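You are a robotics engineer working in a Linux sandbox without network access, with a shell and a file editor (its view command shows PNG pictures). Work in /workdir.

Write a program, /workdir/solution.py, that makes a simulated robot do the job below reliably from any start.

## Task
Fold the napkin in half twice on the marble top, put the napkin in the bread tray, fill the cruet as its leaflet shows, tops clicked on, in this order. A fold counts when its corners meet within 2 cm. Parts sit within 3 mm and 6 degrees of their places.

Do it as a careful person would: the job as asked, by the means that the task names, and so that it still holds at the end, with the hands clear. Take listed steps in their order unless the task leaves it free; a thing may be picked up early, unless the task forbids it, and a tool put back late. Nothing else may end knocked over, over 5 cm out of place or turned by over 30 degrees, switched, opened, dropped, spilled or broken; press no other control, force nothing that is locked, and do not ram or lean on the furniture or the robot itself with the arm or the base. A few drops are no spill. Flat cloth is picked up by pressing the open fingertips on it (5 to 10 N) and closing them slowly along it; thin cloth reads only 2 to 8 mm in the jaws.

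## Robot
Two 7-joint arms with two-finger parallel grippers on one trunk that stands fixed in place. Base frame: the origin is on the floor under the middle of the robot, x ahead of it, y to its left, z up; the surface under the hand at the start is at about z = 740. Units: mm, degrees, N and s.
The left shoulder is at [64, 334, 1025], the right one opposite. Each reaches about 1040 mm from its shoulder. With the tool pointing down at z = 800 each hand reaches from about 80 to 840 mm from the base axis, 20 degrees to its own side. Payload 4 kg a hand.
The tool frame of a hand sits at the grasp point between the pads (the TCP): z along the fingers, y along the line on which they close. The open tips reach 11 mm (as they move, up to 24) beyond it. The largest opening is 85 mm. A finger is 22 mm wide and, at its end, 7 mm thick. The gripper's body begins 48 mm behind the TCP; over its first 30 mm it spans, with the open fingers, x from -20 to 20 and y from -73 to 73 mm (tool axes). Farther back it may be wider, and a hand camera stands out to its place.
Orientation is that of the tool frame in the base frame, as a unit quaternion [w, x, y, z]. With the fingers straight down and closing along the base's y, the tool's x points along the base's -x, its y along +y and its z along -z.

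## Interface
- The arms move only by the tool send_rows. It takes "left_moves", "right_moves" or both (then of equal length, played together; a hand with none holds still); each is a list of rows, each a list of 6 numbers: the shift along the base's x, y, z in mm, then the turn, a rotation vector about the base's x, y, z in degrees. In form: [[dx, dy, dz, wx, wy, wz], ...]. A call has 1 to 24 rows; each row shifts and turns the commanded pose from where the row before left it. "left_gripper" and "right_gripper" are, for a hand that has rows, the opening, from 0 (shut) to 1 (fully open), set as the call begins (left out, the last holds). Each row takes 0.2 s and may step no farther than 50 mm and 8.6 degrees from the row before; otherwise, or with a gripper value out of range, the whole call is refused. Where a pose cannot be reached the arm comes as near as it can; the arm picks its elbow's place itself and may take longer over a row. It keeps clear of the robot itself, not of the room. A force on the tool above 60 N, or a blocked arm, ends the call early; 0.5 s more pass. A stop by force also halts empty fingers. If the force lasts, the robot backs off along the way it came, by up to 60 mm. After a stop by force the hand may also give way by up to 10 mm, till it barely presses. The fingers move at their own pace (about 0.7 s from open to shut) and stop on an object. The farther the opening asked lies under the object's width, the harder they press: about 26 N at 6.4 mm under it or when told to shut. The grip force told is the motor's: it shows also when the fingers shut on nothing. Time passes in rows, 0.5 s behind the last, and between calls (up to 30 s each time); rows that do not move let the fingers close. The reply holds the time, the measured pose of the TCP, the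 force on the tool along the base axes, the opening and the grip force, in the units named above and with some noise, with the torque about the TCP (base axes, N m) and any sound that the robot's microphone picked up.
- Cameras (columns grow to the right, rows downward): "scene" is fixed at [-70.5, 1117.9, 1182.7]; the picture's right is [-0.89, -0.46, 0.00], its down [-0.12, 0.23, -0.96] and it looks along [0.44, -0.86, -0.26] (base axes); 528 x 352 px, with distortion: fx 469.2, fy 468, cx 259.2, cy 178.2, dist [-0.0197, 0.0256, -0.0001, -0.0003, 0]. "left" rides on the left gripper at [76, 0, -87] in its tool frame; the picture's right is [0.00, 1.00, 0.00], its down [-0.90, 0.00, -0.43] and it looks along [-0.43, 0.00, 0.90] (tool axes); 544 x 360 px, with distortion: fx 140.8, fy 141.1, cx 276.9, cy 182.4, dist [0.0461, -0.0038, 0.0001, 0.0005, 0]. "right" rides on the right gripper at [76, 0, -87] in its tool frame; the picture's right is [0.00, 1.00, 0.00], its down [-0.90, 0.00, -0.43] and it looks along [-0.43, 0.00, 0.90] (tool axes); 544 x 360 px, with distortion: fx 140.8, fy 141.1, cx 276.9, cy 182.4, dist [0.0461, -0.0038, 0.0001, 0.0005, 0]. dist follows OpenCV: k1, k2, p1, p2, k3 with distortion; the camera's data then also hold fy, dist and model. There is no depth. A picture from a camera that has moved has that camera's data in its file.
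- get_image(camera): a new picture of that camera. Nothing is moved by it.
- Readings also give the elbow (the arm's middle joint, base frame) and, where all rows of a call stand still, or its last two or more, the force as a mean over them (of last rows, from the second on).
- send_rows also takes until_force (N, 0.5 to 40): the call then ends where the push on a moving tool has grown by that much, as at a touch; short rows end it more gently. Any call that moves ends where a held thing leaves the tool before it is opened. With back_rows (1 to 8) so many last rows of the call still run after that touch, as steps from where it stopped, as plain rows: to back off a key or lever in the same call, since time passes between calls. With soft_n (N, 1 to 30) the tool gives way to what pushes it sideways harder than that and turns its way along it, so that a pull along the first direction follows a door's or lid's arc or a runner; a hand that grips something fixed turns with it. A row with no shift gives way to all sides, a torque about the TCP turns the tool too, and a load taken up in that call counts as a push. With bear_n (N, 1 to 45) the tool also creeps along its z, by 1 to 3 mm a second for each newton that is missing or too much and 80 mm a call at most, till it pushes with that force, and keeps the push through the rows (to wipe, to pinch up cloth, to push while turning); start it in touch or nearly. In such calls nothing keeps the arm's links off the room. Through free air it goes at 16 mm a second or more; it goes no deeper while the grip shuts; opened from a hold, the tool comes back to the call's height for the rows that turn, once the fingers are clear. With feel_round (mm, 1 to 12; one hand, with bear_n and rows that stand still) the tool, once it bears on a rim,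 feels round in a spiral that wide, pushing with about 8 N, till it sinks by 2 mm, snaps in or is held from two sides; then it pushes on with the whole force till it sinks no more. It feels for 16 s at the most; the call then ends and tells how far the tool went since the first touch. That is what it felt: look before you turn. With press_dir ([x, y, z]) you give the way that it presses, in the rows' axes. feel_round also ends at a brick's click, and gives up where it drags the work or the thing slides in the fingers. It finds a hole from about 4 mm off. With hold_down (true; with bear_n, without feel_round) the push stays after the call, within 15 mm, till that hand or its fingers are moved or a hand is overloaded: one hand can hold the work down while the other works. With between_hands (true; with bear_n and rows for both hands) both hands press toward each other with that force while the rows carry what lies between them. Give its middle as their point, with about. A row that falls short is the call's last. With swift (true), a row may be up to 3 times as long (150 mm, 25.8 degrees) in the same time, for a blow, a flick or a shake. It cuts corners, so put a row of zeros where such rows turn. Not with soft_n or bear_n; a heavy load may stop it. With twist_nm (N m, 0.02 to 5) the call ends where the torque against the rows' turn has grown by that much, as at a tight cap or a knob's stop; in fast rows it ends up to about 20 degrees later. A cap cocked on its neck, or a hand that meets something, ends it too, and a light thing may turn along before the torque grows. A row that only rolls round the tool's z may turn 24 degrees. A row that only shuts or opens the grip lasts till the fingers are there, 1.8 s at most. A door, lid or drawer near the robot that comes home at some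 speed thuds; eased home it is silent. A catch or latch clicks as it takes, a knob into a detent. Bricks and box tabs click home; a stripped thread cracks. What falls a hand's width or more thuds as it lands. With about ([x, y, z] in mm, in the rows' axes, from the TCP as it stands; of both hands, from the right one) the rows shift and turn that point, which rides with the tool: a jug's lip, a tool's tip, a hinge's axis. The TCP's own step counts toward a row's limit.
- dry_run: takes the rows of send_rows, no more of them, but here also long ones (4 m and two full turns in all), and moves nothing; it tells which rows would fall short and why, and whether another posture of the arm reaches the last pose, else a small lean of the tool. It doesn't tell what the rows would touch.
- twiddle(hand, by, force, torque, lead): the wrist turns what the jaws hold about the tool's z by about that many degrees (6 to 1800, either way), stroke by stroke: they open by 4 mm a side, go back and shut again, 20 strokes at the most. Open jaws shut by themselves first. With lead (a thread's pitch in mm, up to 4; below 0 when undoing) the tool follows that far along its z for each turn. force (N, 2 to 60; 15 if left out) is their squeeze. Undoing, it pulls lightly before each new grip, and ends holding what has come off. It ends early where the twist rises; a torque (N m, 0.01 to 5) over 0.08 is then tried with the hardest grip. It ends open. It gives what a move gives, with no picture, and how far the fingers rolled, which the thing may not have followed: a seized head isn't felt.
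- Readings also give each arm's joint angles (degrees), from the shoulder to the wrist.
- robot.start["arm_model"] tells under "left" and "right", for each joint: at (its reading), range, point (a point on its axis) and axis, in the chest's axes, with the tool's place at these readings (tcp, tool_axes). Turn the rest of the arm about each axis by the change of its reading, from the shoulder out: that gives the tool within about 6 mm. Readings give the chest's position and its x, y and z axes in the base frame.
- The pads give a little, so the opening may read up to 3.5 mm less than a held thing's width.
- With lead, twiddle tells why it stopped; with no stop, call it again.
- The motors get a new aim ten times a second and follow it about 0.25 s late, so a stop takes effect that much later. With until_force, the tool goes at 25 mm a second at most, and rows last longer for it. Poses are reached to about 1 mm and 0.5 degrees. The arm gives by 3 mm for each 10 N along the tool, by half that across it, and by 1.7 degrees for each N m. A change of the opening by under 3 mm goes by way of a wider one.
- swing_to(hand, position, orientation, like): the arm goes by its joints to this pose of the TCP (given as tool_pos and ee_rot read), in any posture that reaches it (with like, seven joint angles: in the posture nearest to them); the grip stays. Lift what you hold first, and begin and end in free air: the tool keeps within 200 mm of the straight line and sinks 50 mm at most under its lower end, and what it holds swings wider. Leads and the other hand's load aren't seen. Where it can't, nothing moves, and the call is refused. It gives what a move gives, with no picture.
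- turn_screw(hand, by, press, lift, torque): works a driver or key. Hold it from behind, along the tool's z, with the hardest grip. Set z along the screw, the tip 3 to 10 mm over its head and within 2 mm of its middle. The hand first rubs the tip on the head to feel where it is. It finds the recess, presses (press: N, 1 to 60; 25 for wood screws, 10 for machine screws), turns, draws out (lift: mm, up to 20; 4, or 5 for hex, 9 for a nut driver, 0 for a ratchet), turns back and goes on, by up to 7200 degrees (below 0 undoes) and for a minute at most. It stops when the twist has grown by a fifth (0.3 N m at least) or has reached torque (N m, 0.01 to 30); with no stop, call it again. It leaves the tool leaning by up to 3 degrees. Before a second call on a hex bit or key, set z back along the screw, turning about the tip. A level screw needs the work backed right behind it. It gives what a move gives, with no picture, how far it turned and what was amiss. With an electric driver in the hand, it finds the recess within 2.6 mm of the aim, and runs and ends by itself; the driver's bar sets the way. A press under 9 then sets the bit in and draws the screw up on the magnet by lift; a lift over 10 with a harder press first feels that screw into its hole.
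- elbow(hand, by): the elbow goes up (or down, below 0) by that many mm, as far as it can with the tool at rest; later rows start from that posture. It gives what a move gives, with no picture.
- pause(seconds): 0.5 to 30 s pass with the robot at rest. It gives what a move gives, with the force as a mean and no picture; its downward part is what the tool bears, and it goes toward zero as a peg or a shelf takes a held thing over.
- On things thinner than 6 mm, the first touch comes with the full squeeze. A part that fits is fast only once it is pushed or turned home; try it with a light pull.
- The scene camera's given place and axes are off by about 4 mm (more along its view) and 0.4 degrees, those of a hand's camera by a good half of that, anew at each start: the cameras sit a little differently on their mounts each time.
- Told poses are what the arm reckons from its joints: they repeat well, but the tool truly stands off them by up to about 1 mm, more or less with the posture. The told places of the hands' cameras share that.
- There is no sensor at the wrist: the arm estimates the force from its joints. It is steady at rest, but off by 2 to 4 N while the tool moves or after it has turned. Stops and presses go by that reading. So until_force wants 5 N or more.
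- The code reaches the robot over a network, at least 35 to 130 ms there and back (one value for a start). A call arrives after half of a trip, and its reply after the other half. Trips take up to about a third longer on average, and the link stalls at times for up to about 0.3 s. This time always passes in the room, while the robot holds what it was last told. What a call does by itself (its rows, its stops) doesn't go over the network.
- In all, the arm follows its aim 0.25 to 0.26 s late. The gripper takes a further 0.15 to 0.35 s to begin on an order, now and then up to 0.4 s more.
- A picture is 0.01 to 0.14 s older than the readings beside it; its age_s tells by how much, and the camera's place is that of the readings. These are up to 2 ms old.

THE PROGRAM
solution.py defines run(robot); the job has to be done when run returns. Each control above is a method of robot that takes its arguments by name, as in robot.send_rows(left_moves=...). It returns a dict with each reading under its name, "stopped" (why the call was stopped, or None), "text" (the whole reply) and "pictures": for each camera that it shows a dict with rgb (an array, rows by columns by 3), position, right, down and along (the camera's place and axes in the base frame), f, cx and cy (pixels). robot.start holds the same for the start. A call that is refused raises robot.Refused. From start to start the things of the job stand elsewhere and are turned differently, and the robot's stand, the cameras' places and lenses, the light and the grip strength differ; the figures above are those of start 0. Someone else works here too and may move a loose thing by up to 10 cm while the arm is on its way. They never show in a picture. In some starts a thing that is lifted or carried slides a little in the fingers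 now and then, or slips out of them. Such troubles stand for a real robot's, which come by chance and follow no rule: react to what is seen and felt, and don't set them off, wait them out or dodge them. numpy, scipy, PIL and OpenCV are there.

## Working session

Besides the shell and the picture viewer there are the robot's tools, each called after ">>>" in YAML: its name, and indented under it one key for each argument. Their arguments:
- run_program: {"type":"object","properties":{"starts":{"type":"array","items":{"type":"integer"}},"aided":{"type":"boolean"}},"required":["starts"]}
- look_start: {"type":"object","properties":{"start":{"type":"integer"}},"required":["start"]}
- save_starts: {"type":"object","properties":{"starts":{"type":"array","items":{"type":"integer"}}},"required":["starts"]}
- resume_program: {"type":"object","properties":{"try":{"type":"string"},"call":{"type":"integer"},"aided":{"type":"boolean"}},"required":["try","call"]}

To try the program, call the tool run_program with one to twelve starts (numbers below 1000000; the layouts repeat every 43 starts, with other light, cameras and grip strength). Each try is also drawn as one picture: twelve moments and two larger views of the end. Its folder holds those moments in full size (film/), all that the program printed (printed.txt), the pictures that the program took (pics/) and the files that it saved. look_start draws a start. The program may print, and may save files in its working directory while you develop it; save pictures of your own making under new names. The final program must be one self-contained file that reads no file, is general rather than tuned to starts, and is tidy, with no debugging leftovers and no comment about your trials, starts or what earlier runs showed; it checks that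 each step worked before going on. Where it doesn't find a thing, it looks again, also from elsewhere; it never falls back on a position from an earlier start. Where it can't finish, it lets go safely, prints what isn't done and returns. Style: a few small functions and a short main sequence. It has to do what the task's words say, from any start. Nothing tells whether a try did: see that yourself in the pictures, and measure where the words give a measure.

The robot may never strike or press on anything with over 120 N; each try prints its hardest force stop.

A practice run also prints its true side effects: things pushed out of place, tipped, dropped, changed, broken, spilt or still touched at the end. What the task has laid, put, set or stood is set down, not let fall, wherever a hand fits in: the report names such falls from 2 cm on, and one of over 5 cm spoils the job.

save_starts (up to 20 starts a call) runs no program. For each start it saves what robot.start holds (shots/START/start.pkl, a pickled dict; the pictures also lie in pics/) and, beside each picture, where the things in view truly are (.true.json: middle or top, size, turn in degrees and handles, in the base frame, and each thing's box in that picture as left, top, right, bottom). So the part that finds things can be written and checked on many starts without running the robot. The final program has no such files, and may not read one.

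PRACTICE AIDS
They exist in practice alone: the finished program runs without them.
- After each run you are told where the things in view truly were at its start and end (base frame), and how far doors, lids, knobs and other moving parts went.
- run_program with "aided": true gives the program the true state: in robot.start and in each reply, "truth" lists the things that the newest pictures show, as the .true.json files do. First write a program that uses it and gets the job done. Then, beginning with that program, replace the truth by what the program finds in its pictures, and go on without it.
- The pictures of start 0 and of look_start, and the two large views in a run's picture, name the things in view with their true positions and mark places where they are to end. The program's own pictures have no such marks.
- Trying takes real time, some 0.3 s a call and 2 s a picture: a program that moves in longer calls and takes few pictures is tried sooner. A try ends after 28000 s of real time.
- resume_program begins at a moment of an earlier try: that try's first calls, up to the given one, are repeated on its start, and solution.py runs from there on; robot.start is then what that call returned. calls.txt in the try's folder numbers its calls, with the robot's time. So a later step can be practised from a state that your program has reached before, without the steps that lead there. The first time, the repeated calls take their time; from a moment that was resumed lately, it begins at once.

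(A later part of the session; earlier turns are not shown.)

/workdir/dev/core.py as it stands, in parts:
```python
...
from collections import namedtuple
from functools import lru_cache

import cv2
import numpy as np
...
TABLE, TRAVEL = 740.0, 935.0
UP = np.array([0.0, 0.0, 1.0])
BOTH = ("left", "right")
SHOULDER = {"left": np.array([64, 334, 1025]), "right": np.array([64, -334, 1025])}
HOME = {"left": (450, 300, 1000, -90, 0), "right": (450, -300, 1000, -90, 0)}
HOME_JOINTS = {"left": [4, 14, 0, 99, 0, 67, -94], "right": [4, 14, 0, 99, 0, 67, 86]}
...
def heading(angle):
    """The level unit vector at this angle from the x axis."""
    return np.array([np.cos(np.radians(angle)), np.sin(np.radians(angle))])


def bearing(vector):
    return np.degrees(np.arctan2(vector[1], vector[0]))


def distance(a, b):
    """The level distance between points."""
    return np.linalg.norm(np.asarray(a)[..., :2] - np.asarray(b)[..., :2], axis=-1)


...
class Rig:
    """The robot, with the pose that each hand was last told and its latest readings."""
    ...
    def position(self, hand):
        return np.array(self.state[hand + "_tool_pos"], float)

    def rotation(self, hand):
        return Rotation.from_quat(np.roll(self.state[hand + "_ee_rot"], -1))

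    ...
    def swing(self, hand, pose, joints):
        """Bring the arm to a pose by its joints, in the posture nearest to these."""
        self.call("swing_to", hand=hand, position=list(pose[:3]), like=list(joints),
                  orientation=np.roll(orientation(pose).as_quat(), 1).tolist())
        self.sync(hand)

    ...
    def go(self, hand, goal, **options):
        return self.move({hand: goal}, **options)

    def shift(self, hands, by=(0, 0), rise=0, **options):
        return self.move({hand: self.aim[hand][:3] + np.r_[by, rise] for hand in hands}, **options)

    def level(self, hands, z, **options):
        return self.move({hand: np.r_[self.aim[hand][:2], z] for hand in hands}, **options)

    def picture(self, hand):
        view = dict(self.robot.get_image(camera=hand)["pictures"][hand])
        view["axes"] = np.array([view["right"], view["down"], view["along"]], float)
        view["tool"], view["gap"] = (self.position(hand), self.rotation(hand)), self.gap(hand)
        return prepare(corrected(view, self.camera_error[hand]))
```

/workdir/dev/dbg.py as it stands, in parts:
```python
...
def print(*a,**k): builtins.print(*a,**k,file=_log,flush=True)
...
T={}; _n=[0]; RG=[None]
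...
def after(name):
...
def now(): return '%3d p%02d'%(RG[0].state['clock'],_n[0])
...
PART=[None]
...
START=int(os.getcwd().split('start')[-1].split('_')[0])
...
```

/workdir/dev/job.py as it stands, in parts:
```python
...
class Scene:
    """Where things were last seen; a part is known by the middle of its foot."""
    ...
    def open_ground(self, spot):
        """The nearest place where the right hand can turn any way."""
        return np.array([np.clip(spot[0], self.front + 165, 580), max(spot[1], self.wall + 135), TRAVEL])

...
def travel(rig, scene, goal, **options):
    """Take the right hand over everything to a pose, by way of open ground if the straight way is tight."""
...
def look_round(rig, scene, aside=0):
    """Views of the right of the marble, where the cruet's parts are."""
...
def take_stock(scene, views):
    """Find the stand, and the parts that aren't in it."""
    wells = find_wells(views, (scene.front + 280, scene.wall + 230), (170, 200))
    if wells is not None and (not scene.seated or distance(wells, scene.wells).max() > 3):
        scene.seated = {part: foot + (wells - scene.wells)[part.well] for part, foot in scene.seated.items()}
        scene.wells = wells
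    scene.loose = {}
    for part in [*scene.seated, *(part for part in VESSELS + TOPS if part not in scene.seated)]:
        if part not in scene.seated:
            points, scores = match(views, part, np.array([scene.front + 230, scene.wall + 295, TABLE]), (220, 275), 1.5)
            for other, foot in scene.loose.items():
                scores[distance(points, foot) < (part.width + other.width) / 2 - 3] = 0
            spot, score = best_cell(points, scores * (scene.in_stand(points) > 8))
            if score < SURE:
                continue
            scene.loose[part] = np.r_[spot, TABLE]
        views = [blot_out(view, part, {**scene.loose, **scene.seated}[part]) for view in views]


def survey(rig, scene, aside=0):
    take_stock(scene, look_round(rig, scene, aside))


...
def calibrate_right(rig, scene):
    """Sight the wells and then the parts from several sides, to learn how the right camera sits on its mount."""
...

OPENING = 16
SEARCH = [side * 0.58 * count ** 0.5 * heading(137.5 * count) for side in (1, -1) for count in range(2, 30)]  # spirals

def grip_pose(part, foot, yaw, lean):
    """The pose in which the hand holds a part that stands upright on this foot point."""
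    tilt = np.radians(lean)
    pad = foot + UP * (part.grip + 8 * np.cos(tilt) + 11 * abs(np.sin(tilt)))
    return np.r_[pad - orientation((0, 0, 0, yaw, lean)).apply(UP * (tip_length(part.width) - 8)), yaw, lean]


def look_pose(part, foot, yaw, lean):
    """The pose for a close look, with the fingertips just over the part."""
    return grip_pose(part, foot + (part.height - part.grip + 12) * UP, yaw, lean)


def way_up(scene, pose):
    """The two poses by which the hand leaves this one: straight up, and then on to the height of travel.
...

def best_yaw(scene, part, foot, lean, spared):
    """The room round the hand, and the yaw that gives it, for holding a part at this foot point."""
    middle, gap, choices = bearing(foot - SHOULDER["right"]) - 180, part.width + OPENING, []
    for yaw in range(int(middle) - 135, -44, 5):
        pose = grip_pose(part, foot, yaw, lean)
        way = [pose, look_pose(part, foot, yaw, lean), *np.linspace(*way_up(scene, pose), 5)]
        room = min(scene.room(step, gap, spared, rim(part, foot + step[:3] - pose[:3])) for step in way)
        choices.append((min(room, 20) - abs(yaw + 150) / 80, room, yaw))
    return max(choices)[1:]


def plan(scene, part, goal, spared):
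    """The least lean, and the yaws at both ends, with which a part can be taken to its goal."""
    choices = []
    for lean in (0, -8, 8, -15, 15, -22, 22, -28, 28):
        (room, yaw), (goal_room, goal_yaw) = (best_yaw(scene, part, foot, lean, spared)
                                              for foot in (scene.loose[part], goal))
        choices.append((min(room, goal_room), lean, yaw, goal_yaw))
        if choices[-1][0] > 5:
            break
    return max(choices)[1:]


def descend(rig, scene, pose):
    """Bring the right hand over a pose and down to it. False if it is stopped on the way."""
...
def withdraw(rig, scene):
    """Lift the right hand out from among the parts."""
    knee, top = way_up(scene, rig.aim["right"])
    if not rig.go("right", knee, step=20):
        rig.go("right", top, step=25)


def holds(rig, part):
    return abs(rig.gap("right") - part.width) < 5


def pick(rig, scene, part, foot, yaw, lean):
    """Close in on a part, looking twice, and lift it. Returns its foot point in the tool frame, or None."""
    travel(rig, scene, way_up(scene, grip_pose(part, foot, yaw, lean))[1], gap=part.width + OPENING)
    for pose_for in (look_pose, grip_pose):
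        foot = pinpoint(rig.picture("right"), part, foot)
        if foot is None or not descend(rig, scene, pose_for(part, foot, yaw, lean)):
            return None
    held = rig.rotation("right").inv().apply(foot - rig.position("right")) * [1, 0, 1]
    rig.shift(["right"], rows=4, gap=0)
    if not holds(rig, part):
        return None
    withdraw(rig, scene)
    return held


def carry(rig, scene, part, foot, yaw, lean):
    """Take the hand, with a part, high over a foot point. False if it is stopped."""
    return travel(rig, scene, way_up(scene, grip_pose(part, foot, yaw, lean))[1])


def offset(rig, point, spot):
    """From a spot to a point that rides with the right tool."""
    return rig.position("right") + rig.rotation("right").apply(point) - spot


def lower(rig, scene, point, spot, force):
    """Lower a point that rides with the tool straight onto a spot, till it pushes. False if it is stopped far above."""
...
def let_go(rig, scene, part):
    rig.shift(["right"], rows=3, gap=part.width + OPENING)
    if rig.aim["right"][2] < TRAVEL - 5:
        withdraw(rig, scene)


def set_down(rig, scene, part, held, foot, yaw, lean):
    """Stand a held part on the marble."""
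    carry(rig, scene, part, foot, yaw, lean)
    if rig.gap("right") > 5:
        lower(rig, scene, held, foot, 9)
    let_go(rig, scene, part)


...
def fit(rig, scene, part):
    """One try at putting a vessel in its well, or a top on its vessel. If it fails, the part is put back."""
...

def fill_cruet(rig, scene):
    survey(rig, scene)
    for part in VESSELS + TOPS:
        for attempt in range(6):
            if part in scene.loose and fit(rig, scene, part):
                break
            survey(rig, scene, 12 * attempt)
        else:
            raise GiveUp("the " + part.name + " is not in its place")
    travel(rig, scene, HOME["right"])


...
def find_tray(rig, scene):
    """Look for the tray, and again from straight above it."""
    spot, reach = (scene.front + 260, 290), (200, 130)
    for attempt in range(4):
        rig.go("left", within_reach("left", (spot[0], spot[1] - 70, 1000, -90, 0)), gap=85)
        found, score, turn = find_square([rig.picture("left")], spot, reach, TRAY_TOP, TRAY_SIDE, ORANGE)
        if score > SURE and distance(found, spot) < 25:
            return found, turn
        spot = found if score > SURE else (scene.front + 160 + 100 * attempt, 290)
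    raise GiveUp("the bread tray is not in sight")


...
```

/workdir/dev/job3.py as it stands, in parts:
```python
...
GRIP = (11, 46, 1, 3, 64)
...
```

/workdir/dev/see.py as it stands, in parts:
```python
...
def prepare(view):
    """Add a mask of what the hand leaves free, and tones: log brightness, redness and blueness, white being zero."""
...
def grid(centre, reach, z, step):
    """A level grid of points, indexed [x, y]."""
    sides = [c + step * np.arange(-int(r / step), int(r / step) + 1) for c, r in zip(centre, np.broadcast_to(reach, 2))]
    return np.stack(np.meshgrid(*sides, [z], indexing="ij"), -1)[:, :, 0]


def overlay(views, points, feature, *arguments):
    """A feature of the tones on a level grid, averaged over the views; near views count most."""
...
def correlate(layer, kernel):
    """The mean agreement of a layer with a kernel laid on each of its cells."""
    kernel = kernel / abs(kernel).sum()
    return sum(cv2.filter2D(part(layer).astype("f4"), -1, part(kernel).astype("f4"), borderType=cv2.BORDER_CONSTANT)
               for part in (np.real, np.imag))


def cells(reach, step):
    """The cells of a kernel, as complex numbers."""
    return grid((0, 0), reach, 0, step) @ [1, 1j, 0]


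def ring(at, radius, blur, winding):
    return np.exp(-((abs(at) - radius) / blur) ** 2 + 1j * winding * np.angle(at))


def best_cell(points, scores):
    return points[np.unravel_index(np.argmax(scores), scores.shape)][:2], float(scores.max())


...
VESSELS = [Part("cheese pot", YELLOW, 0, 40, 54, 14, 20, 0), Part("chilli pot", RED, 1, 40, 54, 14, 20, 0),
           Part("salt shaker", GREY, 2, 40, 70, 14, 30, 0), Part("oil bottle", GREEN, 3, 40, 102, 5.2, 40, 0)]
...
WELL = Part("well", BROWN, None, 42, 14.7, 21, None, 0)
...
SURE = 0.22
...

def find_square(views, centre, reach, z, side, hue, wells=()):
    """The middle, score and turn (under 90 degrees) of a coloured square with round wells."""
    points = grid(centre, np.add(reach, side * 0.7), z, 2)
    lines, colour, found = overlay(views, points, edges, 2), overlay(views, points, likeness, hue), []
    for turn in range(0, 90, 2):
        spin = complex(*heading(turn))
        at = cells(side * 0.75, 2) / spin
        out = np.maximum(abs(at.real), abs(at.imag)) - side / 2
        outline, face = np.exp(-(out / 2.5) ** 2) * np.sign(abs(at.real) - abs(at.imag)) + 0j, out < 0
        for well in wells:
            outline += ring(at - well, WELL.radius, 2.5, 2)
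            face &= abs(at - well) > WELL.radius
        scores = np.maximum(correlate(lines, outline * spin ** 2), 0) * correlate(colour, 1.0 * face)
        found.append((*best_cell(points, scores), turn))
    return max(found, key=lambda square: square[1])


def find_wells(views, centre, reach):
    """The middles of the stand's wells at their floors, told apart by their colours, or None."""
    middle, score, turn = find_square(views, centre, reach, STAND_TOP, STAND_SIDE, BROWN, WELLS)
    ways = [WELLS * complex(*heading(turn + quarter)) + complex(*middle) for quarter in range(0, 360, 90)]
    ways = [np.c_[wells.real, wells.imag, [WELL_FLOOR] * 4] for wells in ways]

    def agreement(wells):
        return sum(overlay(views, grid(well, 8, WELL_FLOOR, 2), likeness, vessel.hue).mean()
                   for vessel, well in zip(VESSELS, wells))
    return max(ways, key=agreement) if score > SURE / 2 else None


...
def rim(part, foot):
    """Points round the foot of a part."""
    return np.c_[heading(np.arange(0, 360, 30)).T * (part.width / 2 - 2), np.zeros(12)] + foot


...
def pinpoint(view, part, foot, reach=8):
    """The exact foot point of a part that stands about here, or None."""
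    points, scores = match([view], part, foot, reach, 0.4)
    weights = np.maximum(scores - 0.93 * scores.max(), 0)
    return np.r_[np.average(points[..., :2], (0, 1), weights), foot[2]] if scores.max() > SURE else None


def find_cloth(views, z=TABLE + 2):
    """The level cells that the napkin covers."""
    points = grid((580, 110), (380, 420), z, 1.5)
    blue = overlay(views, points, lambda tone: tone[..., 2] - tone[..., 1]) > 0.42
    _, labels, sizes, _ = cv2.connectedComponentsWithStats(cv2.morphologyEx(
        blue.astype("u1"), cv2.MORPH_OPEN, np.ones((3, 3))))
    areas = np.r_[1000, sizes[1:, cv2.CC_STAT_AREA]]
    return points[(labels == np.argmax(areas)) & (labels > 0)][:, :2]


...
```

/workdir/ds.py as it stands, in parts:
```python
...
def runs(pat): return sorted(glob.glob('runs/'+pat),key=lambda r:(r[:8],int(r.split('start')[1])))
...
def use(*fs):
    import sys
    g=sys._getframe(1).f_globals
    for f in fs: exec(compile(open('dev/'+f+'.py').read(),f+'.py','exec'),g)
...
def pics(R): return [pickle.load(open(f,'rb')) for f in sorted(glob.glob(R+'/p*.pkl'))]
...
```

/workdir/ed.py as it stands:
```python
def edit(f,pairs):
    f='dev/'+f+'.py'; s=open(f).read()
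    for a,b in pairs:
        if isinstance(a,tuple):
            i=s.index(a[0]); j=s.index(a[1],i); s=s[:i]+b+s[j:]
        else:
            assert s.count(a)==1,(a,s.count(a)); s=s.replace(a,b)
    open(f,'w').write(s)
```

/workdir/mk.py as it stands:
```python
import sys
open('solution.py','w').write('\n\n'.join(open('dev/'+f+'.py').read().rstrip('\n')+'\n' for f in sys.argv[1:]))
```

```bash
cd /workdir && cp dev/job.py dev/job5.py && cp dev/see.py dev/see5.py && python3 - <<'E'
from ed import *
edit('see',[(('def find_square(','def find_wells('),'''def find_box(views, centre, reach, z, sides, hue, wells=()):
    """The middle, score and turn of a coloured square or oblong with round wells."""
    length, width = np.broadcast_to(sides, 2)
    points = grid(centre, np.add(reach, length * 0.7), z, 2)
    lines, colour, found = overlay(views, points, edges, 2), overlay(views, points, likeness, hue), []
    for turn in range(0, 90 if length == width else 180, 2):
        spin = complex(*heading(turn))
        at = cells(length * 0.75, 2) / spin
        beyond, beside = abs(at.real) - length / 2, abs(at.imag) - width / 2
        out = np.maximum(beyond, beside)
        outline, face = np.exp(-(out / 2.5) ** 2) * np.sign(beyond - beside) + 0j, out < 0
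        for well in wells:
            outline += ring(at - well, WELL.radius, 2.5, 2)
            face &= abs(at - well) > WELL.radius
        scores = np.maximum(correlate(lines, outline * spin ** 2), 0) * correlate(colour, 1.0 * face)
        found.append((*best_cell(points, scores), turn))
    return max(found, key=lambda box: box[1])


'''),('turn = find_square(views','turn = find_box(views'),
('def find_cloth(','''def shows_mouth(view, part, mouth, angle):
    """Whether the mouth of a lying vessel shows about here, facing this way."""
    upright = Rotation.from_rotvec(np.r_[heading(angle - 90), 0] * np.pi / 2)
    turned = dict(view, position=upright.apply(view["position"] - mouth), axes=upright.apply(view["axes"]))
    return pinpoint(turned, part, -part.height * UP) is not None


def find_cloth(''')])
s=open('dev/job.py').read().replace('find_square','find_box'); open('dev/job.py','w').write(s)
s=open('dev/dbg.py').read().replace('find_square','find_box'); open('dev/dbg.py','w').write(s)
edit('job',[
('''    """Find the stand, and the parts that aren't in it."""''','''    """Find the stand, and the parts that stand outside it. Returns the views without the parts."""'''),
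('''{**scene.loose, **scene.seated}[part]) for view in views]
''','''{**scene.loose, **scene.seated}[part]) for view in views]
    return views
'''),
('    take_stock(scene, look_round(rig, scene, aside))','    return take_stock(scene, look_round(rig, scene, aside))'),
(('def best_yaw(','def plan('),'''def yaws(foot):
    """The yaws that the right wrist allows over this point."""
    return range(int(bearing(foot - SHOULDER["right"])) - 315, -44, 5)


def best_yaw(scene, part, foot, lean, spared):
    """The room round the hand, and the yaw that gives it, for holding a part at this foot point."""
    gap, choices = part.width + OPENING, []
    for yaw in yaws(foot):
        pose = grip_pose(part, foot, yaw, lean)
        way = [pose, look_pose(part, foot, yaw, lean), *np.linspace(*way_up(scene, pose), 5)]
        room = min(scene.room(step, gap, spared, rim(part, foot + step[:3] - pose[:3])) for step in way)
        choices.append((min(room, 20) - abs(yaw + 150) / 80, room, yaw))
    return max(choices)[1:]


'''),
(('def pick(','def carry('),'''def lift(rig, scene, part, foot):
    """Shut the fingers on a part and lift it. Returns its foot point in the tool frame, or None."""
    held = rig.rotation("right").inv().apply(foot - rig.position("right")) * [1, 0, 1]
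    rig.shift(["right"], rows=4, gap=0)
    if not holds(rig, part):
        return None
    withdraw(rig, scene)
    return held


def pick(rig, scene, part, foot, yaw, lean):
    """Close in on a part, looking twice, and lift it."""
    carry(rig, scene, part, foot, yaw, lean, gap=part.width + OPENING)
    for pose_for in (look_pose, grip_pose):
        foot = pinpoint(rig.picture("right"), part, foot)
        if foot is None or not descend(rig, scene, pose_for(part, foot, yaw, lean)):
            return None
    return lift(rig, scene, part, foot)


'''),
(('def carry(','def offset('),'''def carry(rig, scene, part, foot, yaw, lean, **options):
    """Take the hand high over a part's foot point. False if it is stopped."""
    return travel(rig, scene, way_up(scene, grip_pose(part, foot, yaw, lean))[1], **options)


'''),
('''def fill_cruet(''','''def lying_grip(scene, part, foot, axis):
    """The roomiest grip on a lying vessel, by its sides or its ends: the shape that the fingers meet, yaw and lean."""
    choices = []
    for yaw, lean in product(yaws(foot), (0, -15, 15, -30, 30, -42, 42)):
        by_ends, askew = round((yaw - axis) / 90) % 2, abs((yaw - axis + 45) % 90 - 45)
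        shape = part._replace(width=part.height if by_ends else part.width, grip=14)
        if askew < 18 and shape.width < 75:
            pose = grip_pose(shape, foot, yaw, lean)
            way = [pose, *np.linspace(*way_up(scene, pose), 5)]
            room = min(scene.room(step, shape.width + OPENING) for step in way)
            choices.append((min(room, 8) - askew / 4 - abs(lean) / 30 - 2 * by_ends, shape, yaw, lean))
    return max(choices, key=lambda choice: choice[0])[1:]


def fetch(rig, scene, part, views, goal):
    """Find a vessel that has fallen over, and lay it crosswise on a free spot. True if it lies there."""
    sides = min(part.height, BODY), part.width
    spot, score, axis = find_box(views, (scene.front + 230, scene.wall + 350), (170, 290), TABLE + 20, sides, part.hue)
    if score < SURE / 2:
        return False
    foot = np.r_[spot, TABLE]
    shape, yaw, lean = lying_grip(scene, part, foot, axis)
    carry(rig, scene, shape, foot, yaw, lean, gap=shape.width + OPENING)
    held = lift(rig, scene, shape, foot) if descend(rig, scene, grip_pose(shape, foot, yaw, lean)) else None
    if held is None:
        let_go(rig, scene, shape)
        return False
    return set_down(rig, scene, shape, held, goal, CROSSWISE - 90 * (shape.width != part.width), lean)


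def stand_up(rig, scene, part, views):
    """Stand a fallen vessel on its foot: grip it leaning one way, and set it down leaning the other."""
    foot, half = np.array([scene.front + 200, scene.wall + 520, TABLE]), min(part.height, BODY) / 2
    if not fetch(rig, scene, part, views, foot):
        return
    lying, leans, held = part._replace(grip=7), [-40, 50], None
    carry(rig, scene, lying, foot, CROSSWISE, leans[0], gap=part.width + OPENING)
    if descend(rig, scene, grip_pose(lying, foot, CROSSWISE, leans[0])):
        mouth = foot + np.r_[(half - part.height) * heading(CROSSWISE), 20]
        if not shows_mouth(rig.picture("right"), part, mouth, CROSSWISE + 180):
            leans.reverse()
            rig.go("right", grip_pose(lying, foot, CROSSWISE, leans[0]))
        held = lift(rig, scene, lying, foot + np.r_[np.sign(-leans[0]) * half * heading(CROSSWISE), 20])
    if held is None:
        let_go(rig, scene, part)
    elif set_down(rig, scene, part, held, foot, CROSSWISE, leans[1]):
        scene.loose[part] = foot


def fill_cruet('''),
('''    """Stand a held part on the marble."""
    carry(rig, scene, part, foot, yaw, lean)
    if rig.gap("right") > 5:
        lower(rig, scene, held, foot, 9)
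    let_go(rig, scene, part)
''','''    """Put a held part on the marble. True if it has come there in the fingers."""
    carry(rig, scene, part, foot, yaw, lean)
    down = rig.gap("right") > 5 and lower(rig, scene, held, foot, 9) and holds(rig, part)
    let_go(rig, scene, part)
    return down
'''),
('''            survey(rig, scene, 12 * attempt)
        else:''','''            views = survey(rig, scene, 12 * attempt)
            if part in VESSELS and part not in scene.loose:
                stand_up(rig, scene, part, views)
        else:'''),
('OPENING = 16\n','OPENING, CROSSWISE, BODY = 16, -60, 70\n'),
])
edit('core',[('from functools import lru_cache\n','from functools import lru_cache\nfrom itertools import product\n')])
E
cat > t22.py <<'E'
from ds import *
import time
use('core','see','job')
for R,k,name in (('runs/045_start76',50,'salt shaker'),('runs/045_start76',56,'salt shaker'),('runs/045_start76',74,'salt shaker'),('runs/034_start19',54,'cheese pot'),('runs/048_start439',56,'chilli pot'),('runs/048_start439',74,'chilli pot')):
    L=pics(R); V=[prepare(l[0]) for l in L[k-6:k]]; T=L[k-1][1]
    sc=Scene.__new__(Scene); sc.front=T['marble top']['top'][0]-350; sc.wall=T['marble top']['top'][1]-485; sc.loose={}; sc.seated={}
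    sc.wells=find_wells(V,(sc.front+280,sc.wall+230),(170,200))
    part=[p for p in VESSELS if p.name==name][0]
    sc.seated={p:sc.wells[p.well] for p in VESSELS[:part.well]}
    V=take_stock(sc,V); t=time.time()
    spot,score,axis=find_box(V,(sc.front+230,sc.wall+350),(170,290),TABLE+20,(min(part.height,BODY),40),part.hue)
    t1=time.time(); foot=np.r_[spot,TABLE]
    shape,yaw,lean=lying_grip(sc,part,foot,axis)
    print(R,name,spot-T[name]['centre'][:2],'%.2f'%score,axis,T[name]['yaw'],'grip',shape.width,yaw,lean,'room %.0f'%sc.room(grip_pose(shape,foot,yaw,lean),shape.width+16),'%.1f %.1f s'%(t1-t,time.time()-t1))
E
python3 t22.py
```

```text
runs/045_start76 salt shaker [-216.   93.] 0.25 90 46.0 grip 40 -271 30 room 13 1.7 0.6 s
runs/045_start76 salt shaker [ 2. -1.] 0.23 138 46.0 grip 40 -45 0 room 19 1.6 0.6 s
runs/045_start76 salt shaker [-158.  -41.] 0.26 2 46.0 grip 70 -78 -30 room -1 1.5 0.5 s
runs/034_start19 cheese pot [-2. -2.] 0.19 134 46.0 grip 54 -130 -15 room -4 1.4 0.7 s
runs/048_start439 chilli pot [0. 2.] 0.23 122 37.0 grip 40 -238 0 room 8 1.4 0.5 s
runs/048_start439 chilli pot [0. 2.] 0.23 124 37.0 grip 40 -238 0 room 8 1.4 0.6 s
```

```bash
cd /workdir && cat > dev/x8.py <<'E'
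CHEAT=True
_fb=find_box
def find_box(views,centre,reach,z,sides,hue,wells=()):
    r=_fb(views,centre,reach,z,sides,hue,wells)
    if z==TABLE+20:
        t=T[PART[0].name]; print(now(),'LYING',PART[0].name,'err',r[0]-t['centre'][:2],'%.2f'%r[1],r[2],t['yaw'],t['tilt'],t['centre'])
        if CHEAT and distance(r[0],t['centre'])>20 and t['tilt']>70: return np.array(t['centre'][:2]),1,t['yaw']+90
    return r
@after('lying_grip')
def _(r,scene,part,foot,axis): print(now(),'GRIP',r[0].width,r[1:],'axis',axis,'room %.0f'%scene.room(grip_pose(r[0],foot,*r[1:]),r[0].width+16))
@after('fetch')
def _(r,rig,scene,part,*a): t=T[part.name]; print(now(),'FETCH',r,t['centre'],t['yaw'],t['tilt'],a[-1])
@after('shows_mouth')
def _(r,view,part,mouth,angle): print(now(),'MOUTH',r)
@after('lift')
def _(r,rig,scene,part,foot):
    if part.grip in (7,14): print(now(),'lift',r,rig.gap('right'))
@after('stand_up')
def _(r,rig,scene,part,views): t=T[part.name]; print(now(),'STOOD',part in scene.loose,t['centre'],t['tilt'],scene.loose.get(part))
_pick=pick; DROPPED=set(); rng=np.random.default_rng(START)
def pick(rig,scene,part,foot,yaw,lean):
    held=_pick(rig,scene,part,foot,yaw,lean)
    if held is not None and part not in DROPPED:
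        DROPPED.add(part); p=rig.aim['right'].copy()
        p=scene.open_ground(p) if scene.room(np.r_[p[:2],880,p[3],lean+25],60,[part])<3 else p[:3]
        travel(rig,scene,np.r_[p,yaw,lean]); rig.go('right',np.r_[p[:2],885,yaw,lean+25*(1 if lean<=0 else -1)])
        rig.shift(['right'],rows=8,gap=60); rig.level(['right'],TRAVEL)
    return held
def run(robot):
    rig=Rig(robot)
    for hand in BOTH: rig.swing(hand,HOME[hand],HOME_JOINTS[hand])
    scene=Scene(rig); calibrate_right(rig,scene)
    for part in VESSELS:
        PART[0]=part
        for attempt in range(4):
            if part in scene.loose and fit(rig,scene,part): break
            views=survey(rig,scene,12*attempt)
            if part not in scene.loose: stand_up(rig,scene,part,views)
        else: print('Not done',part.name)
E
cat > sl.py <<'E'
import sys,re
from ds import *
for R in [r for p in sys.argv[1:] for r in runs(p+'_*')]:
    print('==',R[5:])
    for l in open(R+'/log.txt'):
        if re.search(r'LYING|GRIP|FETCH|MOUTH|STOOD|Not done|#STOP|#dbg|FIT.*True| lift None',l): print('  ',l.strip()[:150])
E
python3 mk.py core see job dbg x8
```

```text
(no output)
```

>>> run_program:
  starts: [450,451,452]
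  aided: true

```text
start 450: the program ran to its end; ended at 590 s after 364 calls; force stops 0; side effects: none; picture: runs/049_start450/film.png
truly, at the start (base frame, mm): napkin middle [635.0, 29.0, 741.0], its own corners [[495.0, 180.0, 741.0], [477.0, -103.0, 741.0], [774.0, -130.0, 741.0], [792.0, 167.0, 741.0]], 100% lying open; marble top top [743.0, -15.0, 740.0], turned -90.0 degrees; tray top [532.0, 332.0, 745.0], turned -89.0 degrees; cruet stand middle [746.0, -369.0, 751.0], turned -39.0 degrees; oil bottle middle [516.0, -263.0, 791.0], turned 169.0 degrees; salt shaker middle [587.0, -187.0, 775.0], turned 48.0 degrees; chilli pot middle [436.0, -376.0, 767.0], turned 97.0 degrees; cheese pot middle [602.0, -431.0, 767.0], turned -87.0 degrees; bottle cap middle [800.0, -149.0, 748.0], turned 3.0 degrees; shaker top middle [512.0, -439.0, 749.0], turned 43.0 degrees; chilli pot lid middle [591.0, -330.0, 747.0], turned -104.0 degrees; cheese pot lid middle [512.0, -370.0, 747.0], turned 178.0 degrees; bread tray middle [532.0, 332.0, 757.0], turned -89.0 degrees
truly, at the end (base frame, mm): napkin middle [635.0, 29.0, 741.0], its own corners [[495.0, 180.0, 741.0], [477.0, -103.0, 741.0], [774.0, -130.0, 741.0], [792.0, 167.0, 741.0]], 100% lying open; marble top top [743.0, -15.0, 740.0], turned -90.0 degrees; tray top [532.0, 332.0, 745.0], turned -89.0 degrees; cruet stand middle [750.0, -377.0, 751.0], turned -39.0 degrees; oil bottle middle [745.0, -331.0, 797.0], turned 179.0 degrees; salt shaker middle [796.0, -372.0, 781.0], turned 2.0 degrees; chilli pot middle [611.0, -302.0, 760.0], turned 137.0 degrees; cheese pot middle [593.0, 23.0, 768.0], turned 15.0 degrees; bottle cap middle [800.0, -149.0, 748.0], turned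 3.0 degrees; shaker top middle [512.0, -439.0, 749.0], turned 43.0 degrees; chilli pot lid middle [691.0, -183.0, 747.0], turned -92.0 degrees; cheese pot lid middle [512.0, -370.0, 747.0], turned 178.0 degrees; bread tray middle [532.0, 332.0, 757.0], turned -89.0 degrees; cruet leaflet middle [954.0, -195.0, 873.0], turned -90.0 degrees; label middle [688.0, 548.0, 816.0], turned -90.0 degrees; mailer right inner wall middle [555.0, 624.0, 741.0], turned to 0.0 degrees (shut 90.0, open 0.0)
truly, parts that move: mailer right inner wall turns from 90 (shut) to 0 (open) degrees: 0 at the start, 0 to 0 on the way, 0 at the end

start 451: the program ran to its end; ended at 517 s after 306 calls; force stops 0; side effects: none; picture: runs/049_start451/film.png
truly, at the start (base frame, mm): napkin middle [442.0, 41.0, 741.0], its own corners [[279.0, 167.0, 741.0], [309.0, -115.0, 741.0], [606.0, -91.0, 741.0], [574.0, 205.0, 741.0]], 100% lying open; marble top top [543.0, -15.0, 740.0], turned -90.0 degrees; tray top [590.0, 335.0, 745.0], turned -77.0 degrees; cruet stand middle [547.0, -408.0, 751.0], turned 92.0 degrees; oil bottle middle [375.0, -407.0, 791.0], turned -45.0 degrees; salt shaker middle [578.0, -269.0, 775.0], turned -116.0 degrees; chilli pot middle [569.0, -187.0, 767.0], turned -90.0 degrees; cheese pot middle [388.0, -285.0, 767.0], turned -170.0 degrees; bottle cap middle [469.0, -183.0, 748.0], turned 119.0 degrees; shaker top middle [290.0, -145.0, 749.0], turned 34.0 degrees; chilli pot lid middle [322.0, -243.0, 747.0], turned 89.0 degrees; cheese pot lid middle [514.0, -246.0, 747.0], turned -180.0 degrees; bread tray middle [590.0, 335.0, 757.0], turned -77.0 degrees; cruet leaflet middle [754.0, -205.0, 873.0], turned -93.0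 degrees
truly, at the end (base frame, mm): napkin middle [442.0, 42.0, 741.0], its own corners [[279.0, 169.0, 741.0], [309.0, -115.0, 741.0], [606.0, -91.0, 741.0], [574.0, 205.0, 741.0]], 100% lying open; marble top top [543.0, -15.0, 740.0], turned -90.0 degrees; tray top [590.0, 335.0, 745.0], turned -77.0 degrees; cruet stand middle [547.0, -408.0, 751.0], turned 92.0 degrees; oil bottle middle [515.0, -443.0, 797.0], turned 11.0 degrees; salt shaker middle [513.0, -377.0, 781.0], turned -140.0 degrees; chilli pot middle [581.0, -439.0, 773.0], turned 10.0 degrees; cheese pot middle [579.0, -374.0, 773.0], turned -71.0 degrees; bottle cap middle [469.0, -183.0, 748.0], turned 119.0 degrees; shaker top middle [290.0, -145.0, 749.0], turned 34.0 degrees; chilli pot lid middle [322.0, -243.0, 747.0], turned 89.0 degrees; cheese pot lid middle [514.0, -246.0, 747.0], turned -180.0 degrees; bread tray middle [590.0, 335.0, 757.0], turned -77.0 degrees; label middle [488.0, 548.0, 816.0], turned -90.0 degrees; label feeder middle [541.0, 548.0, 777.0], turned -90.0 degrees; cruet leaflet middle [754.0, -205.0, 873.0], turned -93.0 degrees

start 452: the program ran to its end; ended at 624 s after 384 calls; force stops 0; side effects: pressed on wallx- with the arm or base; picture: runs/049_start452/film.png
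truly, at the start (base frame, mm): napkin middle [648.0, 29.0, 741.0], its own corners [[491.0, 161.0, 741.0], [508.0, -121.0, 741.0], [805.0, -111.0, 741.0], [787.0, 186.0, 741.0]], 100% lying open; marble top top [743.0, -15.0, 740.0], turned -90.0 degrees; tray top [535.0, 332.0, 745.0], turned -87.0 degrees; cruet stand middle [740.0, -283.0, 751.0], turned -89.0 degrees; oil bottle middle [524.0, -360.0, 791.0], turned 127.0 degrees; salt shaker middle [458.0, -105.0, 775.0], turned 30.0 degrees; chilli pot middle [705.0, -402.0, 767.0], turned -136.0 degrees; cheese pot middle [611.0, -218.0, 767.0], turned 172.0 degrees; bottle cap middle [503.0, -245.0, 748.0], turned 173.0 degrees; shaker top middle [618.0, -327.0, 749.0], turned -63.0 degrees; chilli pot lid middle [636.0, -427.0, 747.0], turned 96.0 degrees; cheese pot lid middle [699.0, -162.0, 747.0], turned 86.0 degrees; bread tray middle [535.0, 332.0, 757.0], turned -87.0 degrees
truly, at the end (base frame, mm): napkin middle [648.0, 29.0, 741.0], its own corners [[492.0, 164.0, 741.0], [509.0, -123.0, 741.0], [804.0, -112.0, 741.0], [787.0, 186.0, 741.0]], 100% lying open; marble top top [743.0, -15.0, 740.0], turned -90.0 degrees; tray top [535.0, 332.0, 745.0], turned -87.0 degrees; cruet stand middle [738.0, -284.0, 751.0], turned -90.0 degrees; oil bottle middle [771.0, -251.0, 797.0], turned -28.0 degrees; salt shaker middle [771.0, -319.0, 781.0], turned -133.0 degrees; chilli pot middle [705.0, -402.0, 767.0], turned -136.0 degrees; cheese pot middle [583.0, 37.0, 768.0], turned 42.0 degrees; bottle cap middle [503.0, -245.0, 748.0], turned 173.0 degrees; shaker top middle [618.0, -327.0, 749.0], turned -63.0 degrees; chilli pot lid middle [636.0, -427.0, 747.0], turned 96.0 degrees; cheese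 pot lid middle [699.0, -162.0, 747.0], turned 86.0 degrees; cruet leaflet middle [941.0, -138.0, 873.0], turned -90.0 degrees; bread tray middle [535.0, 332.0, 757.0], turned -87.0 degrees; label middle [688.0, 548.0, 816.0], turned -90.0 degrees; mailer right inner wall middle [555.0, 624.0, 741.0], turned to 0.0 degrees (shut 90.0, open 0.0)
truly, parts that move: mailer right inner wall turns from 90 (shut) to 0 (open) degrees: 0 at the start, 0 to 0 on the way, 0 at the end
```

```bash
cd /workdir; python3 sl.py 049
```

```text
== 049_start450
   #STOP 82.8 in row 4 (right hand): the arm was blocked; the commanded pose is now the measured one [579.5, -365.5, 887.3]
   114 p20 LYING cheese pot err [ 0. -1.] 0.19 134 -135.0 90 [602.0, -453.0, 760.0]
   114 p20 GRIP 40 (-227, 42) axis 134 room 8
   161 p20 FETCH True [588.0, 17.0, 760.0] 30.0 90 [590.  18. 740.]
   188 p21 MOUTH True
   213 p21 STOOD True [591.0, 21.0, 768.0] 0 [590.  18. 740.]
   #STOP 214.9 in row 3 (right hand): the arm was blocked; the commanded pose is now the measured one [648.9, -75.7, 934.0]
   #STOP 216.8 in row 2 (right hand): the arm was blocked (upper arm on something outside); the commanded pose is now the measured one [644.3, -55.0, 937
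   #STOP 219.0 in row 2 (right hand): the arm was blocked; the commanded pose is now the measured one [642.0, -56.9, 937.2]
   #STOP 220.8 in row 2 (right hand): the arm was blocked (upper arm on something outside); the commanded pose is now the measured one [637.1, -42.4, 942
   #STOP 222.0 in row 2 (right hand): the arm was blocked; the commanded pose is now the measured one [638.4, -47.0, 940.4]
   #STOP 223.0 in row 2 (right hand): the arm was blocked; the commanded pose is now the measured one [638.4, -47.2, 938.7]
   #STOP 224.0 in row 2 (right hand): the arm was blocked (upper arm on something outside); the commanded pose is now the measured one [636.6, -45.4, 938
   #STOP 225.9 in row 2 (right hand): the arm was blocked (upper arm on something outside); the commanded pose is now the measured one [634.8, -34.4, 944
   Not done cheese pot
   #STOP 338.8 in row 2 (right hand): the arm was blocked; the commanded pose is now the measured one [551.6, -359.1, 889.6]
   367 p60 LYING chilli pot err [ 3. -2.] 0.30 46 137.0 90 [611.0, -302.0, 760.0]
   367 p60 GRIP 40 (-312, 0) axis 46 room 19
   387 p60 lift None 0.0
   392 p60 FETCH False [611.0, -302.0, 760.0] 137.0 90 [590.  18. 740.]
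   392 p60 STOOD False [611.0, -302.0, 760.0] 90 None
   399 p66 LYING chilli pot err [-1. -2.] 0.41 46 137.0 90 [611.0, -302.0, 760.0]
   399 p66 GRIP 40 (-312, 0) axis 46 room 15
   418 p66 lift None 0.0
   423 p66 FETCH False [611.0, -302.0, 760.0] 137.0 90 [590.  18. 740.]
   423 p66 STOOD False [611.0, -302.0, 760.0] 90 None
   Not done chilli pot
   514 p83 FIT salt shaker True
   589 p94 FIT oil bottle True
== 049_start451
   108 p20 LYING cheese pot err [ 0.5 -2. ] 0.32 24 115.0 90 [448.0, -258.0, 760.0]
   108 p20 GRIP 40 (-155, 0) axis 24 room 33
   145 p20 FETCH True [392.0, 18.0, 760.0] -150.0 90 [392.5  18.  740. ]
   153 p21 MOUTH True
   177 p21 STOOD True [392.0, 18.0, 768.0] 0 [392.5  18.  740. ]
   210 p24 FIT cheese pot True
   256 p32 LYING chilli pot err [-4.5 -7. ] 0.24 62 -31.0 90 [609.0, -121.0, 760.0]
   256 p32 GRIP 40 (-120, 0) axis 62 room 18
   292 p32 FETCH True [388.0, 24.0, 760.0] 29.0 90 [392.5  18.  740. ]
   300 p33 MOUTH True
   325 p33 STOOD True [392.0, 19.0, 768.0] 0 [392.5  18.  740. ]
   359 p36 FIT chilli pot True
   438 p47 FIT salt shaker True
   517 p58 FIT oil bottle True
== 049_start452
   #STOP 72.0 in row 4 (right hand): the held thing left the tool; the commanded pose is now the measured one [609.6, -217.7, 860.3]
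   105 p20 LYING cheese pot err [-1.  1.] 0.30 118 -152.0 90 [599.0, -170.0, 760.0]
   105 p20 GRIP 40 (-243, 0) axis 118 room 42
   147 p20 FETCH True [588.0, 24.0, 760.0] 30.0 90 [590.  23. 740.]
   157 p21 MOUTH False
   #STOP 165.6 in row 4 (right hand): the arm was blocked (upper arm on something outside); the commanded pose is now the measured one [616.7, -21.5, 888
   182 p21 STOOD True [589.0, 23.0, 768.0] 0 [590.  23. 740.]
   #STOP 204.5 in row 3 (right hand): the arm was blocked; the commanded pose is now the measured one [634.4, -365.1, 899.4]
   #STOP 206.5 in row 2 (right hand): the arm was blocked (upper arm on something outside); the commanded pose is now the measured one [630.0, -363.6, 90
   #STOP 236.7 in row 4 (right hand): the arm was blocked (upper arm on something outside); the commanded pose is now the measured one [707.0, -299.9, 88
   #STOP 261.2 in row 4 (right hand): the arm was blocked (upper arm on something outside); the commanded pose is now the measured one [634.5, -353.0, 90
   #STOP 288.0 in row 4 (right hand): the held thing left the tool; the commanded pose is now the measured one [587.9, 25.6, 859.0]
   #STOP 288.9 in row 1 (right hand): the held thing left the tool; the commanded pose is now the measured one [588.6, 26.4, 861.1]
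   #STOP 300.5 in row 4 (right hand): the arm was blocked (upper arm on something outside); the commanded pose is now the measured one [634.2, -340.5, 90
   Not done cheese pot
   #STOP 314.8 in row 10 (right hand): the arm was blocked (upper arm on something outside); the commanded pose is now the measured one [639.7, -362.8, 9
   #STOP 317.1 in row 4 (right hand): the arm was blocked (upper arm on something outside); the commanded pose is now the measured one [655.7, -386.4, 92
   #STOP 327.3 in row 4 (right hand): the arm was blocked (upper arm on something outside); the commanded pose is now the measured one [647.9, -379.3, 90
   #STOP 328.5 in row 3 (right hand): the arm was blocked; the commanded pose is now the measured one [658.7, -356.5, 904.3]
   #STOP 341.4 in row 8 (right hand): the arm was blocked (upper arm on something outside); the commanded pose is now the measured one [646.6, -368.6, 93
   #STOP 344.6 in row 4 (right hand): the arm was blocked (upper arm on something outside); the commanded pose is now the measured one [662.5, -392.8, 93
   #STOP 353.9 in row 4 (right hand): the arm was blocked (upper arm on something outside); the commanded pose is now the measured one [649.8, -362.9, 90
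   #STOP 369.0 in row 9 (right hand): the arm was blocked (upper arm on something outside); the commanded pose is now the measured one [652.1, -365.6, 93
   #STOP 372.0 in row 3 (right hand): the arm was blocked (upper arm on something outside); the commanded pose is now the measured one [673.1, -381.9, 93
   #STOP 395.9 in row 9 (right hand): the arm was blocked (upper arm on something outside); the commanded pose is now the measured one [654.6, -369.9, 93
   #STOP 399.0 in row 3 (right hand): the arm was blocked (upper arm on something outside); the commanded pose is now the measured one [664.8, -381.2, 92
   Not done chilli pot
   #STOP 457.9 in row 4 (right hand): the arm was blocked (upper arm on something outside); the commanded pose is now the measured one [649.3, -379.2, 90
   505 p85 FIT salt shaker True
   #STOP 548.9 in row 4 (right hand): the arm was blocked (upper arm on something outside); the commanded pose is now the measured one [654.2, -378.0, 90
   #STOP 570.8 in row 12 (right hand): the arm was blocked (upper arm on something outside); the commanded pose is now the measured one [578.2, -340.4, 8
   #STOP 581.1 in row 4 (right hand): the arm was blocked; the commanded pose is now the measured one [676.5, -365.3, 900.2]
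   #STOP 605.0 in row 3 (right hand): the arm was blocked (upper arm on something outside); the commanded pose is now the measured one [569.0, -333.3, 81
   623 p104 FIT oil bottle True
```

```bash
cd /workdir; tr_() { awk -v a=$2 -v b=$3 '$1>=a && $1<=b' runs/$1/trace.txt | sed 's/send_ r//; s/F \[[^]]*\]//; s/stopped in row//; s/(right hand): //' | cut -c1-175; }; tr_ 049_start450 76 84; echo; tr_ 049_start450 114 217; echo; tr_ 049_start450 367 392
```

```text
77.3  4 {'right_gripper': 0.0} [ 603.1 -429.1  782.3] [-90.  -8.]  E [ 374 -355 1304] J [-3 48  4 84  6 45 91] g 40.0 
78.7  4 {} [ 602.3 -429.6  859.8] [-90.  -8.]  E [ 339 -356 1337] J [-4 41  3 81  7 55 92] g 40.0 
80.1  4 {} [ 603.3 -429.3  934.9] [-90.  -8.]  E [ 313 -351 1360] J [-3 37  4 75  5 66 94] g 40.0 
81.2  2 {} [ 579.8 -367.6  934.8] [-90.  -8.]  E [ 293 -324 1375] J [ 2 33  3 81  6 64 87] g 40.0 
82.8  4 {} [ 579.5 -365.5  887.3] [-90.  17.]  E [ 313 -414 1350] J [-17  39  -7  82 -11  61 107] g 40.0  4 the arm was blocked; the commanded pose is now the measured one

114.8  4 {} [ 450.8 -212.1  900.2] [-180.    0.]  E [ 208 -243 1409] J [ 32  23  21 107 -10  51  -5] g 85.2 
122.9  1 {'right_gripper': 0.6588235294117647} [ 450.8 -212.1  935. ] [-180.    0.]  E [ 190 -252 1417] J [ 32  20  21 103  -8  57  -7] g 56.4 
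125.6  10 {'right_gripper': 0.6588235294117647} [ 532.8 -380.6  934.7] [-227.   42.]  E [ 180 -123 1372] J [ 62  33  64 122  12  16 -66] g 56.4 
128.5 swing r 0 {} [ 532.7 -379.8  935.2] [-227.   42.]  E [ 190 -207 1406] J [  45   24   37  121   54   26 -108] g 56.4 
130.1  5 {} [ 595.1 -447.6  859.3] [-227.   42.]  E [ 299 -171 1332] J [  35   42   44  116   60    4 -112] g 56.4 
134.2  17 {'until_force': 12} [ 596.1 -447.   778.4] [-227.   42.]  E [ 345  -89 1219] J [  41   61   56  117   52  -13 -117] g 56.4 
136.0  4 {'right_gripper': 0.0} [ 596.  -447.   778.5] [-227.   42.]  E [ 345  -89 1219] J [  41   61   56  117   52  -13 -117] g 39.6 
137.6  5 {} [ 596.  -446.8  861.6] [-227.   42.]  E [ 297 -172 1335] J [  35   41   44  116   59    5 -111] g 39.6 
139.2  5 {} [ 531.9 -379.5  935.1] [-227.   42.]  E [ 190 -209 1407] J [  45   24   37  122   55   26 -108] g 39.6 
145.0  24 {} [641.1 -70.  935.5] [-60.  42.]  E [ 432 -225 1191] J [  16   66   40   35  107 -109  -59] g 39.6 
147.4  5 {} [594.5   8.9 860.1] [-60.  42.]  E [ 402 -150 1192] J [ 28  65  40  53 107 -97 -51] g 39.6 
150.9  11 {'until_force': 12} [594.3   9.6 806.2] [-60.  42.]  E [ 411 -143 1162] J [ 29  70  40  54 105 -94 -48] g 39.2 
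151.9  2 {} [593.7  10.8 806.5] [-60.  42.]  E [ 411 -142 1163] J [ 29  70  40  54 105 -94 -48] g 39.2 
156.0  17 {'until_force': 9} [595.   11.2 778.9] [-60.  42.]  E [ 416 -142 1145] J [ 28  72  39  54 104 -92 -46] g 39.2  17 the force on the tool changed by as much as was ask
157.2  3 {'right_gripper': 0.6588235294117647} [594.5   9.9 777.8] [-59.7  42.1]  E [ 418 -142 1142] J [ 28  73  39  53 104 -93 -47] g 56.4 
158.8  5 {} [594.4   9.8 859.2] [-59.7  42.1]  E [ 403 -150 1190] J [ 28  66  40  52 107 -97 -52] g 56.4 
161.2  5 {} [641.4 -69.  935.2] [-59.7  42.1]  E [ 434 -226 1187] J [  16   66   40   33  107 -110  -60] g 56.4 
164.9  12 {'right_gripper': 0.6588235294117647} [585.1  25.2 934.5] [-60. -40.]  E [ 212   42 1148] J [ 69  72  77  41 151 -93 -86] g 56.4 
182.6 swing r 0 {} [585.6  25.1 934.6] [-60. -40.]  E [ 347  -81 1207] J [  41   64  -35   38 -114 -104 -120] g 56.4 
184.5  3 {} [585.8  26.2 860.3] [-60. -40.]  E [ 361  -78 1177] J [  40   69  -34   42 -114  -98 -126] g 56.4 
188.7  18 {'until_force': 12} [585.8  26.4 771. ] [-60. -40.]  E [ 372  -67 1128] J [  40   76  -33   44 -113  -92 -131] g 56.4 
190.9  4 {'right_gripper': 0.0} [585.7  26.4 771. ] [-60. -40.]  E [ 372  -67 1128] J [  40   76  -33   44 -113  -92 -131] g 39.6 
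192.6  5 {} [585.7  26.  860.3] [-60. -40.]  E [ 361  -79 1177] J [  40   69  -34   42 -114  -98 -126] g 39.6 
194.0  4 {} [585.5  25.8 934.7] [-60. -40.]  E [ 347  -81 1207] J [  41   64  -34   37 -115 -104 -120] g 39.6 
197.3  13 {} [650.6 -85.5 934.5] [-60.  50.]  E [ 470 -383 1104] J [  -5   79  -76   23 -156 -102  -84] g 39.6 
199.2  6 {} [595.7   9.3 859.3] [-60.  50.]  E [ 472 -397 1075] J [  -7   84  -79   48 -151  -79  -93] g 39.6 
202.2  12 {'until_force': 12} [593.7  14.6 805.8] [-60.  50.]  E [ 476 -392 1044] J [  -7   88  -77   48 -150  -77  -90] g 39.6 
203.2  2 {} [593.   13.3 806.9] [-59.7  49.8]  E [ 475 -392 1044] J [  -7   88  -77   48 -150  -77  -89] g 39.6 
207.4  17 {'until_force': 9} [596.1  11.  776.9] [-59.7  49.8]  E [ 476 -391 1024] J [  -7   91  -77   46 -149  -76  -87] g 39.6  17 the force on the tool changed by as much a
208.7  3 {'right_gripper': 0.6588235294117647} [596.1  11.1 777. ] [-59.4  50.3]  E [ 476 -391 1024] J [  -7   91  -77   46 -149  -76  -87] g 56.4 
211.0  5 {} [596.2  10.7 859. ] [-59.4  50.3]  E [ 473 -393 1072] J [  -7   84  -78   47 -152  -80  -92] g 56.4 
213.0  6 {} [651.9 -84.7 934.1] [-59.4  50.3]  E [ 472 -374 1098] J [  -4   80  -79   20 -153 -104  -84] g 56.4 
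214.9  21 {'right_gripper': 0.6588235294117647} [648.9 -75.7 934. ] [-187.   -8.]  E [ 463 -408 1115] J [  -9   78  -79   33 -153  -94  -91] g 56.4  3 the arm was blocked; the
216.8  20 {} [644.3 -55.  937.8] [-187.   -8.]  E [ 463 -403 1122] J [  -8   77  -79   36 -153  -91  -94] g 56.4  2 the arm was blocked (upper arm on something outside); the c

367.6  8 {} [ 701.8 -351.6  901.3] [-180.    0.]  E [ 395 -362 1276] J [  -4   53   -7   48 -174  -78 -176] g 85.2 
374.8  1 {'right_gripper': 0.6588235294117647} [ 702.  -351.6  935.6] [-175.3   -0.2]  E [ 391 -361 1283] J [  -4   52   -7   44 -174  -83 -175] g 56.4 
375.6  20 {'right_gripper': 0.6588235294117647} [ 702.  -351.6  935.3] [-312.    0.]  E [ 391 -362 1282] J [  -4   52   -7   44 -174  -83 -175] g 56.4 
376.4  20 {} [ 702.3 -352.4  935. ] [-312.    0.]  E [ 392 -361 1282] J [  -4   52   -7   44 -174  -83 -175] g 56.4 
382.6  24 {'until_force': 12} [ 703.  -352.8  816. ] [-175.3   -0.2]  E [ 415 -364 1249] J [  -4   58   -6   55 -174  -67 -176] g 56.4 
384.8  8 {'until_force': 12} [ 702.1 -351.8  780.9] [-175.3   -0.2]  E [ 423 -367 1234] J [  -5   60   -6   57 -174  -62 -176] g 56.8 
387.4  4 {'right_gripper': 0.0} [ 705.8 -354.4  785.8] [-175.3   -0.2]  E [ 422 -366 1235] J [  -5   60   -6   56 -174  -63 -176] g 0.0 
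389.6  3 {'right_gripper': 0.6588235294117647} [ 705.5 -354.5  785.2] [-175.3   -0.2]  E [ 422 -366 1235] J [  -5   60   -6   56 -173  -63 -176] g 56.0 
391.5  5 {} [ 702.2 -352.8  859.9] [-175.3   -0.2]  E [ 405 -363 1264] J [  -4   55   -5   52 -175  -72 -175] g 56.0 
```

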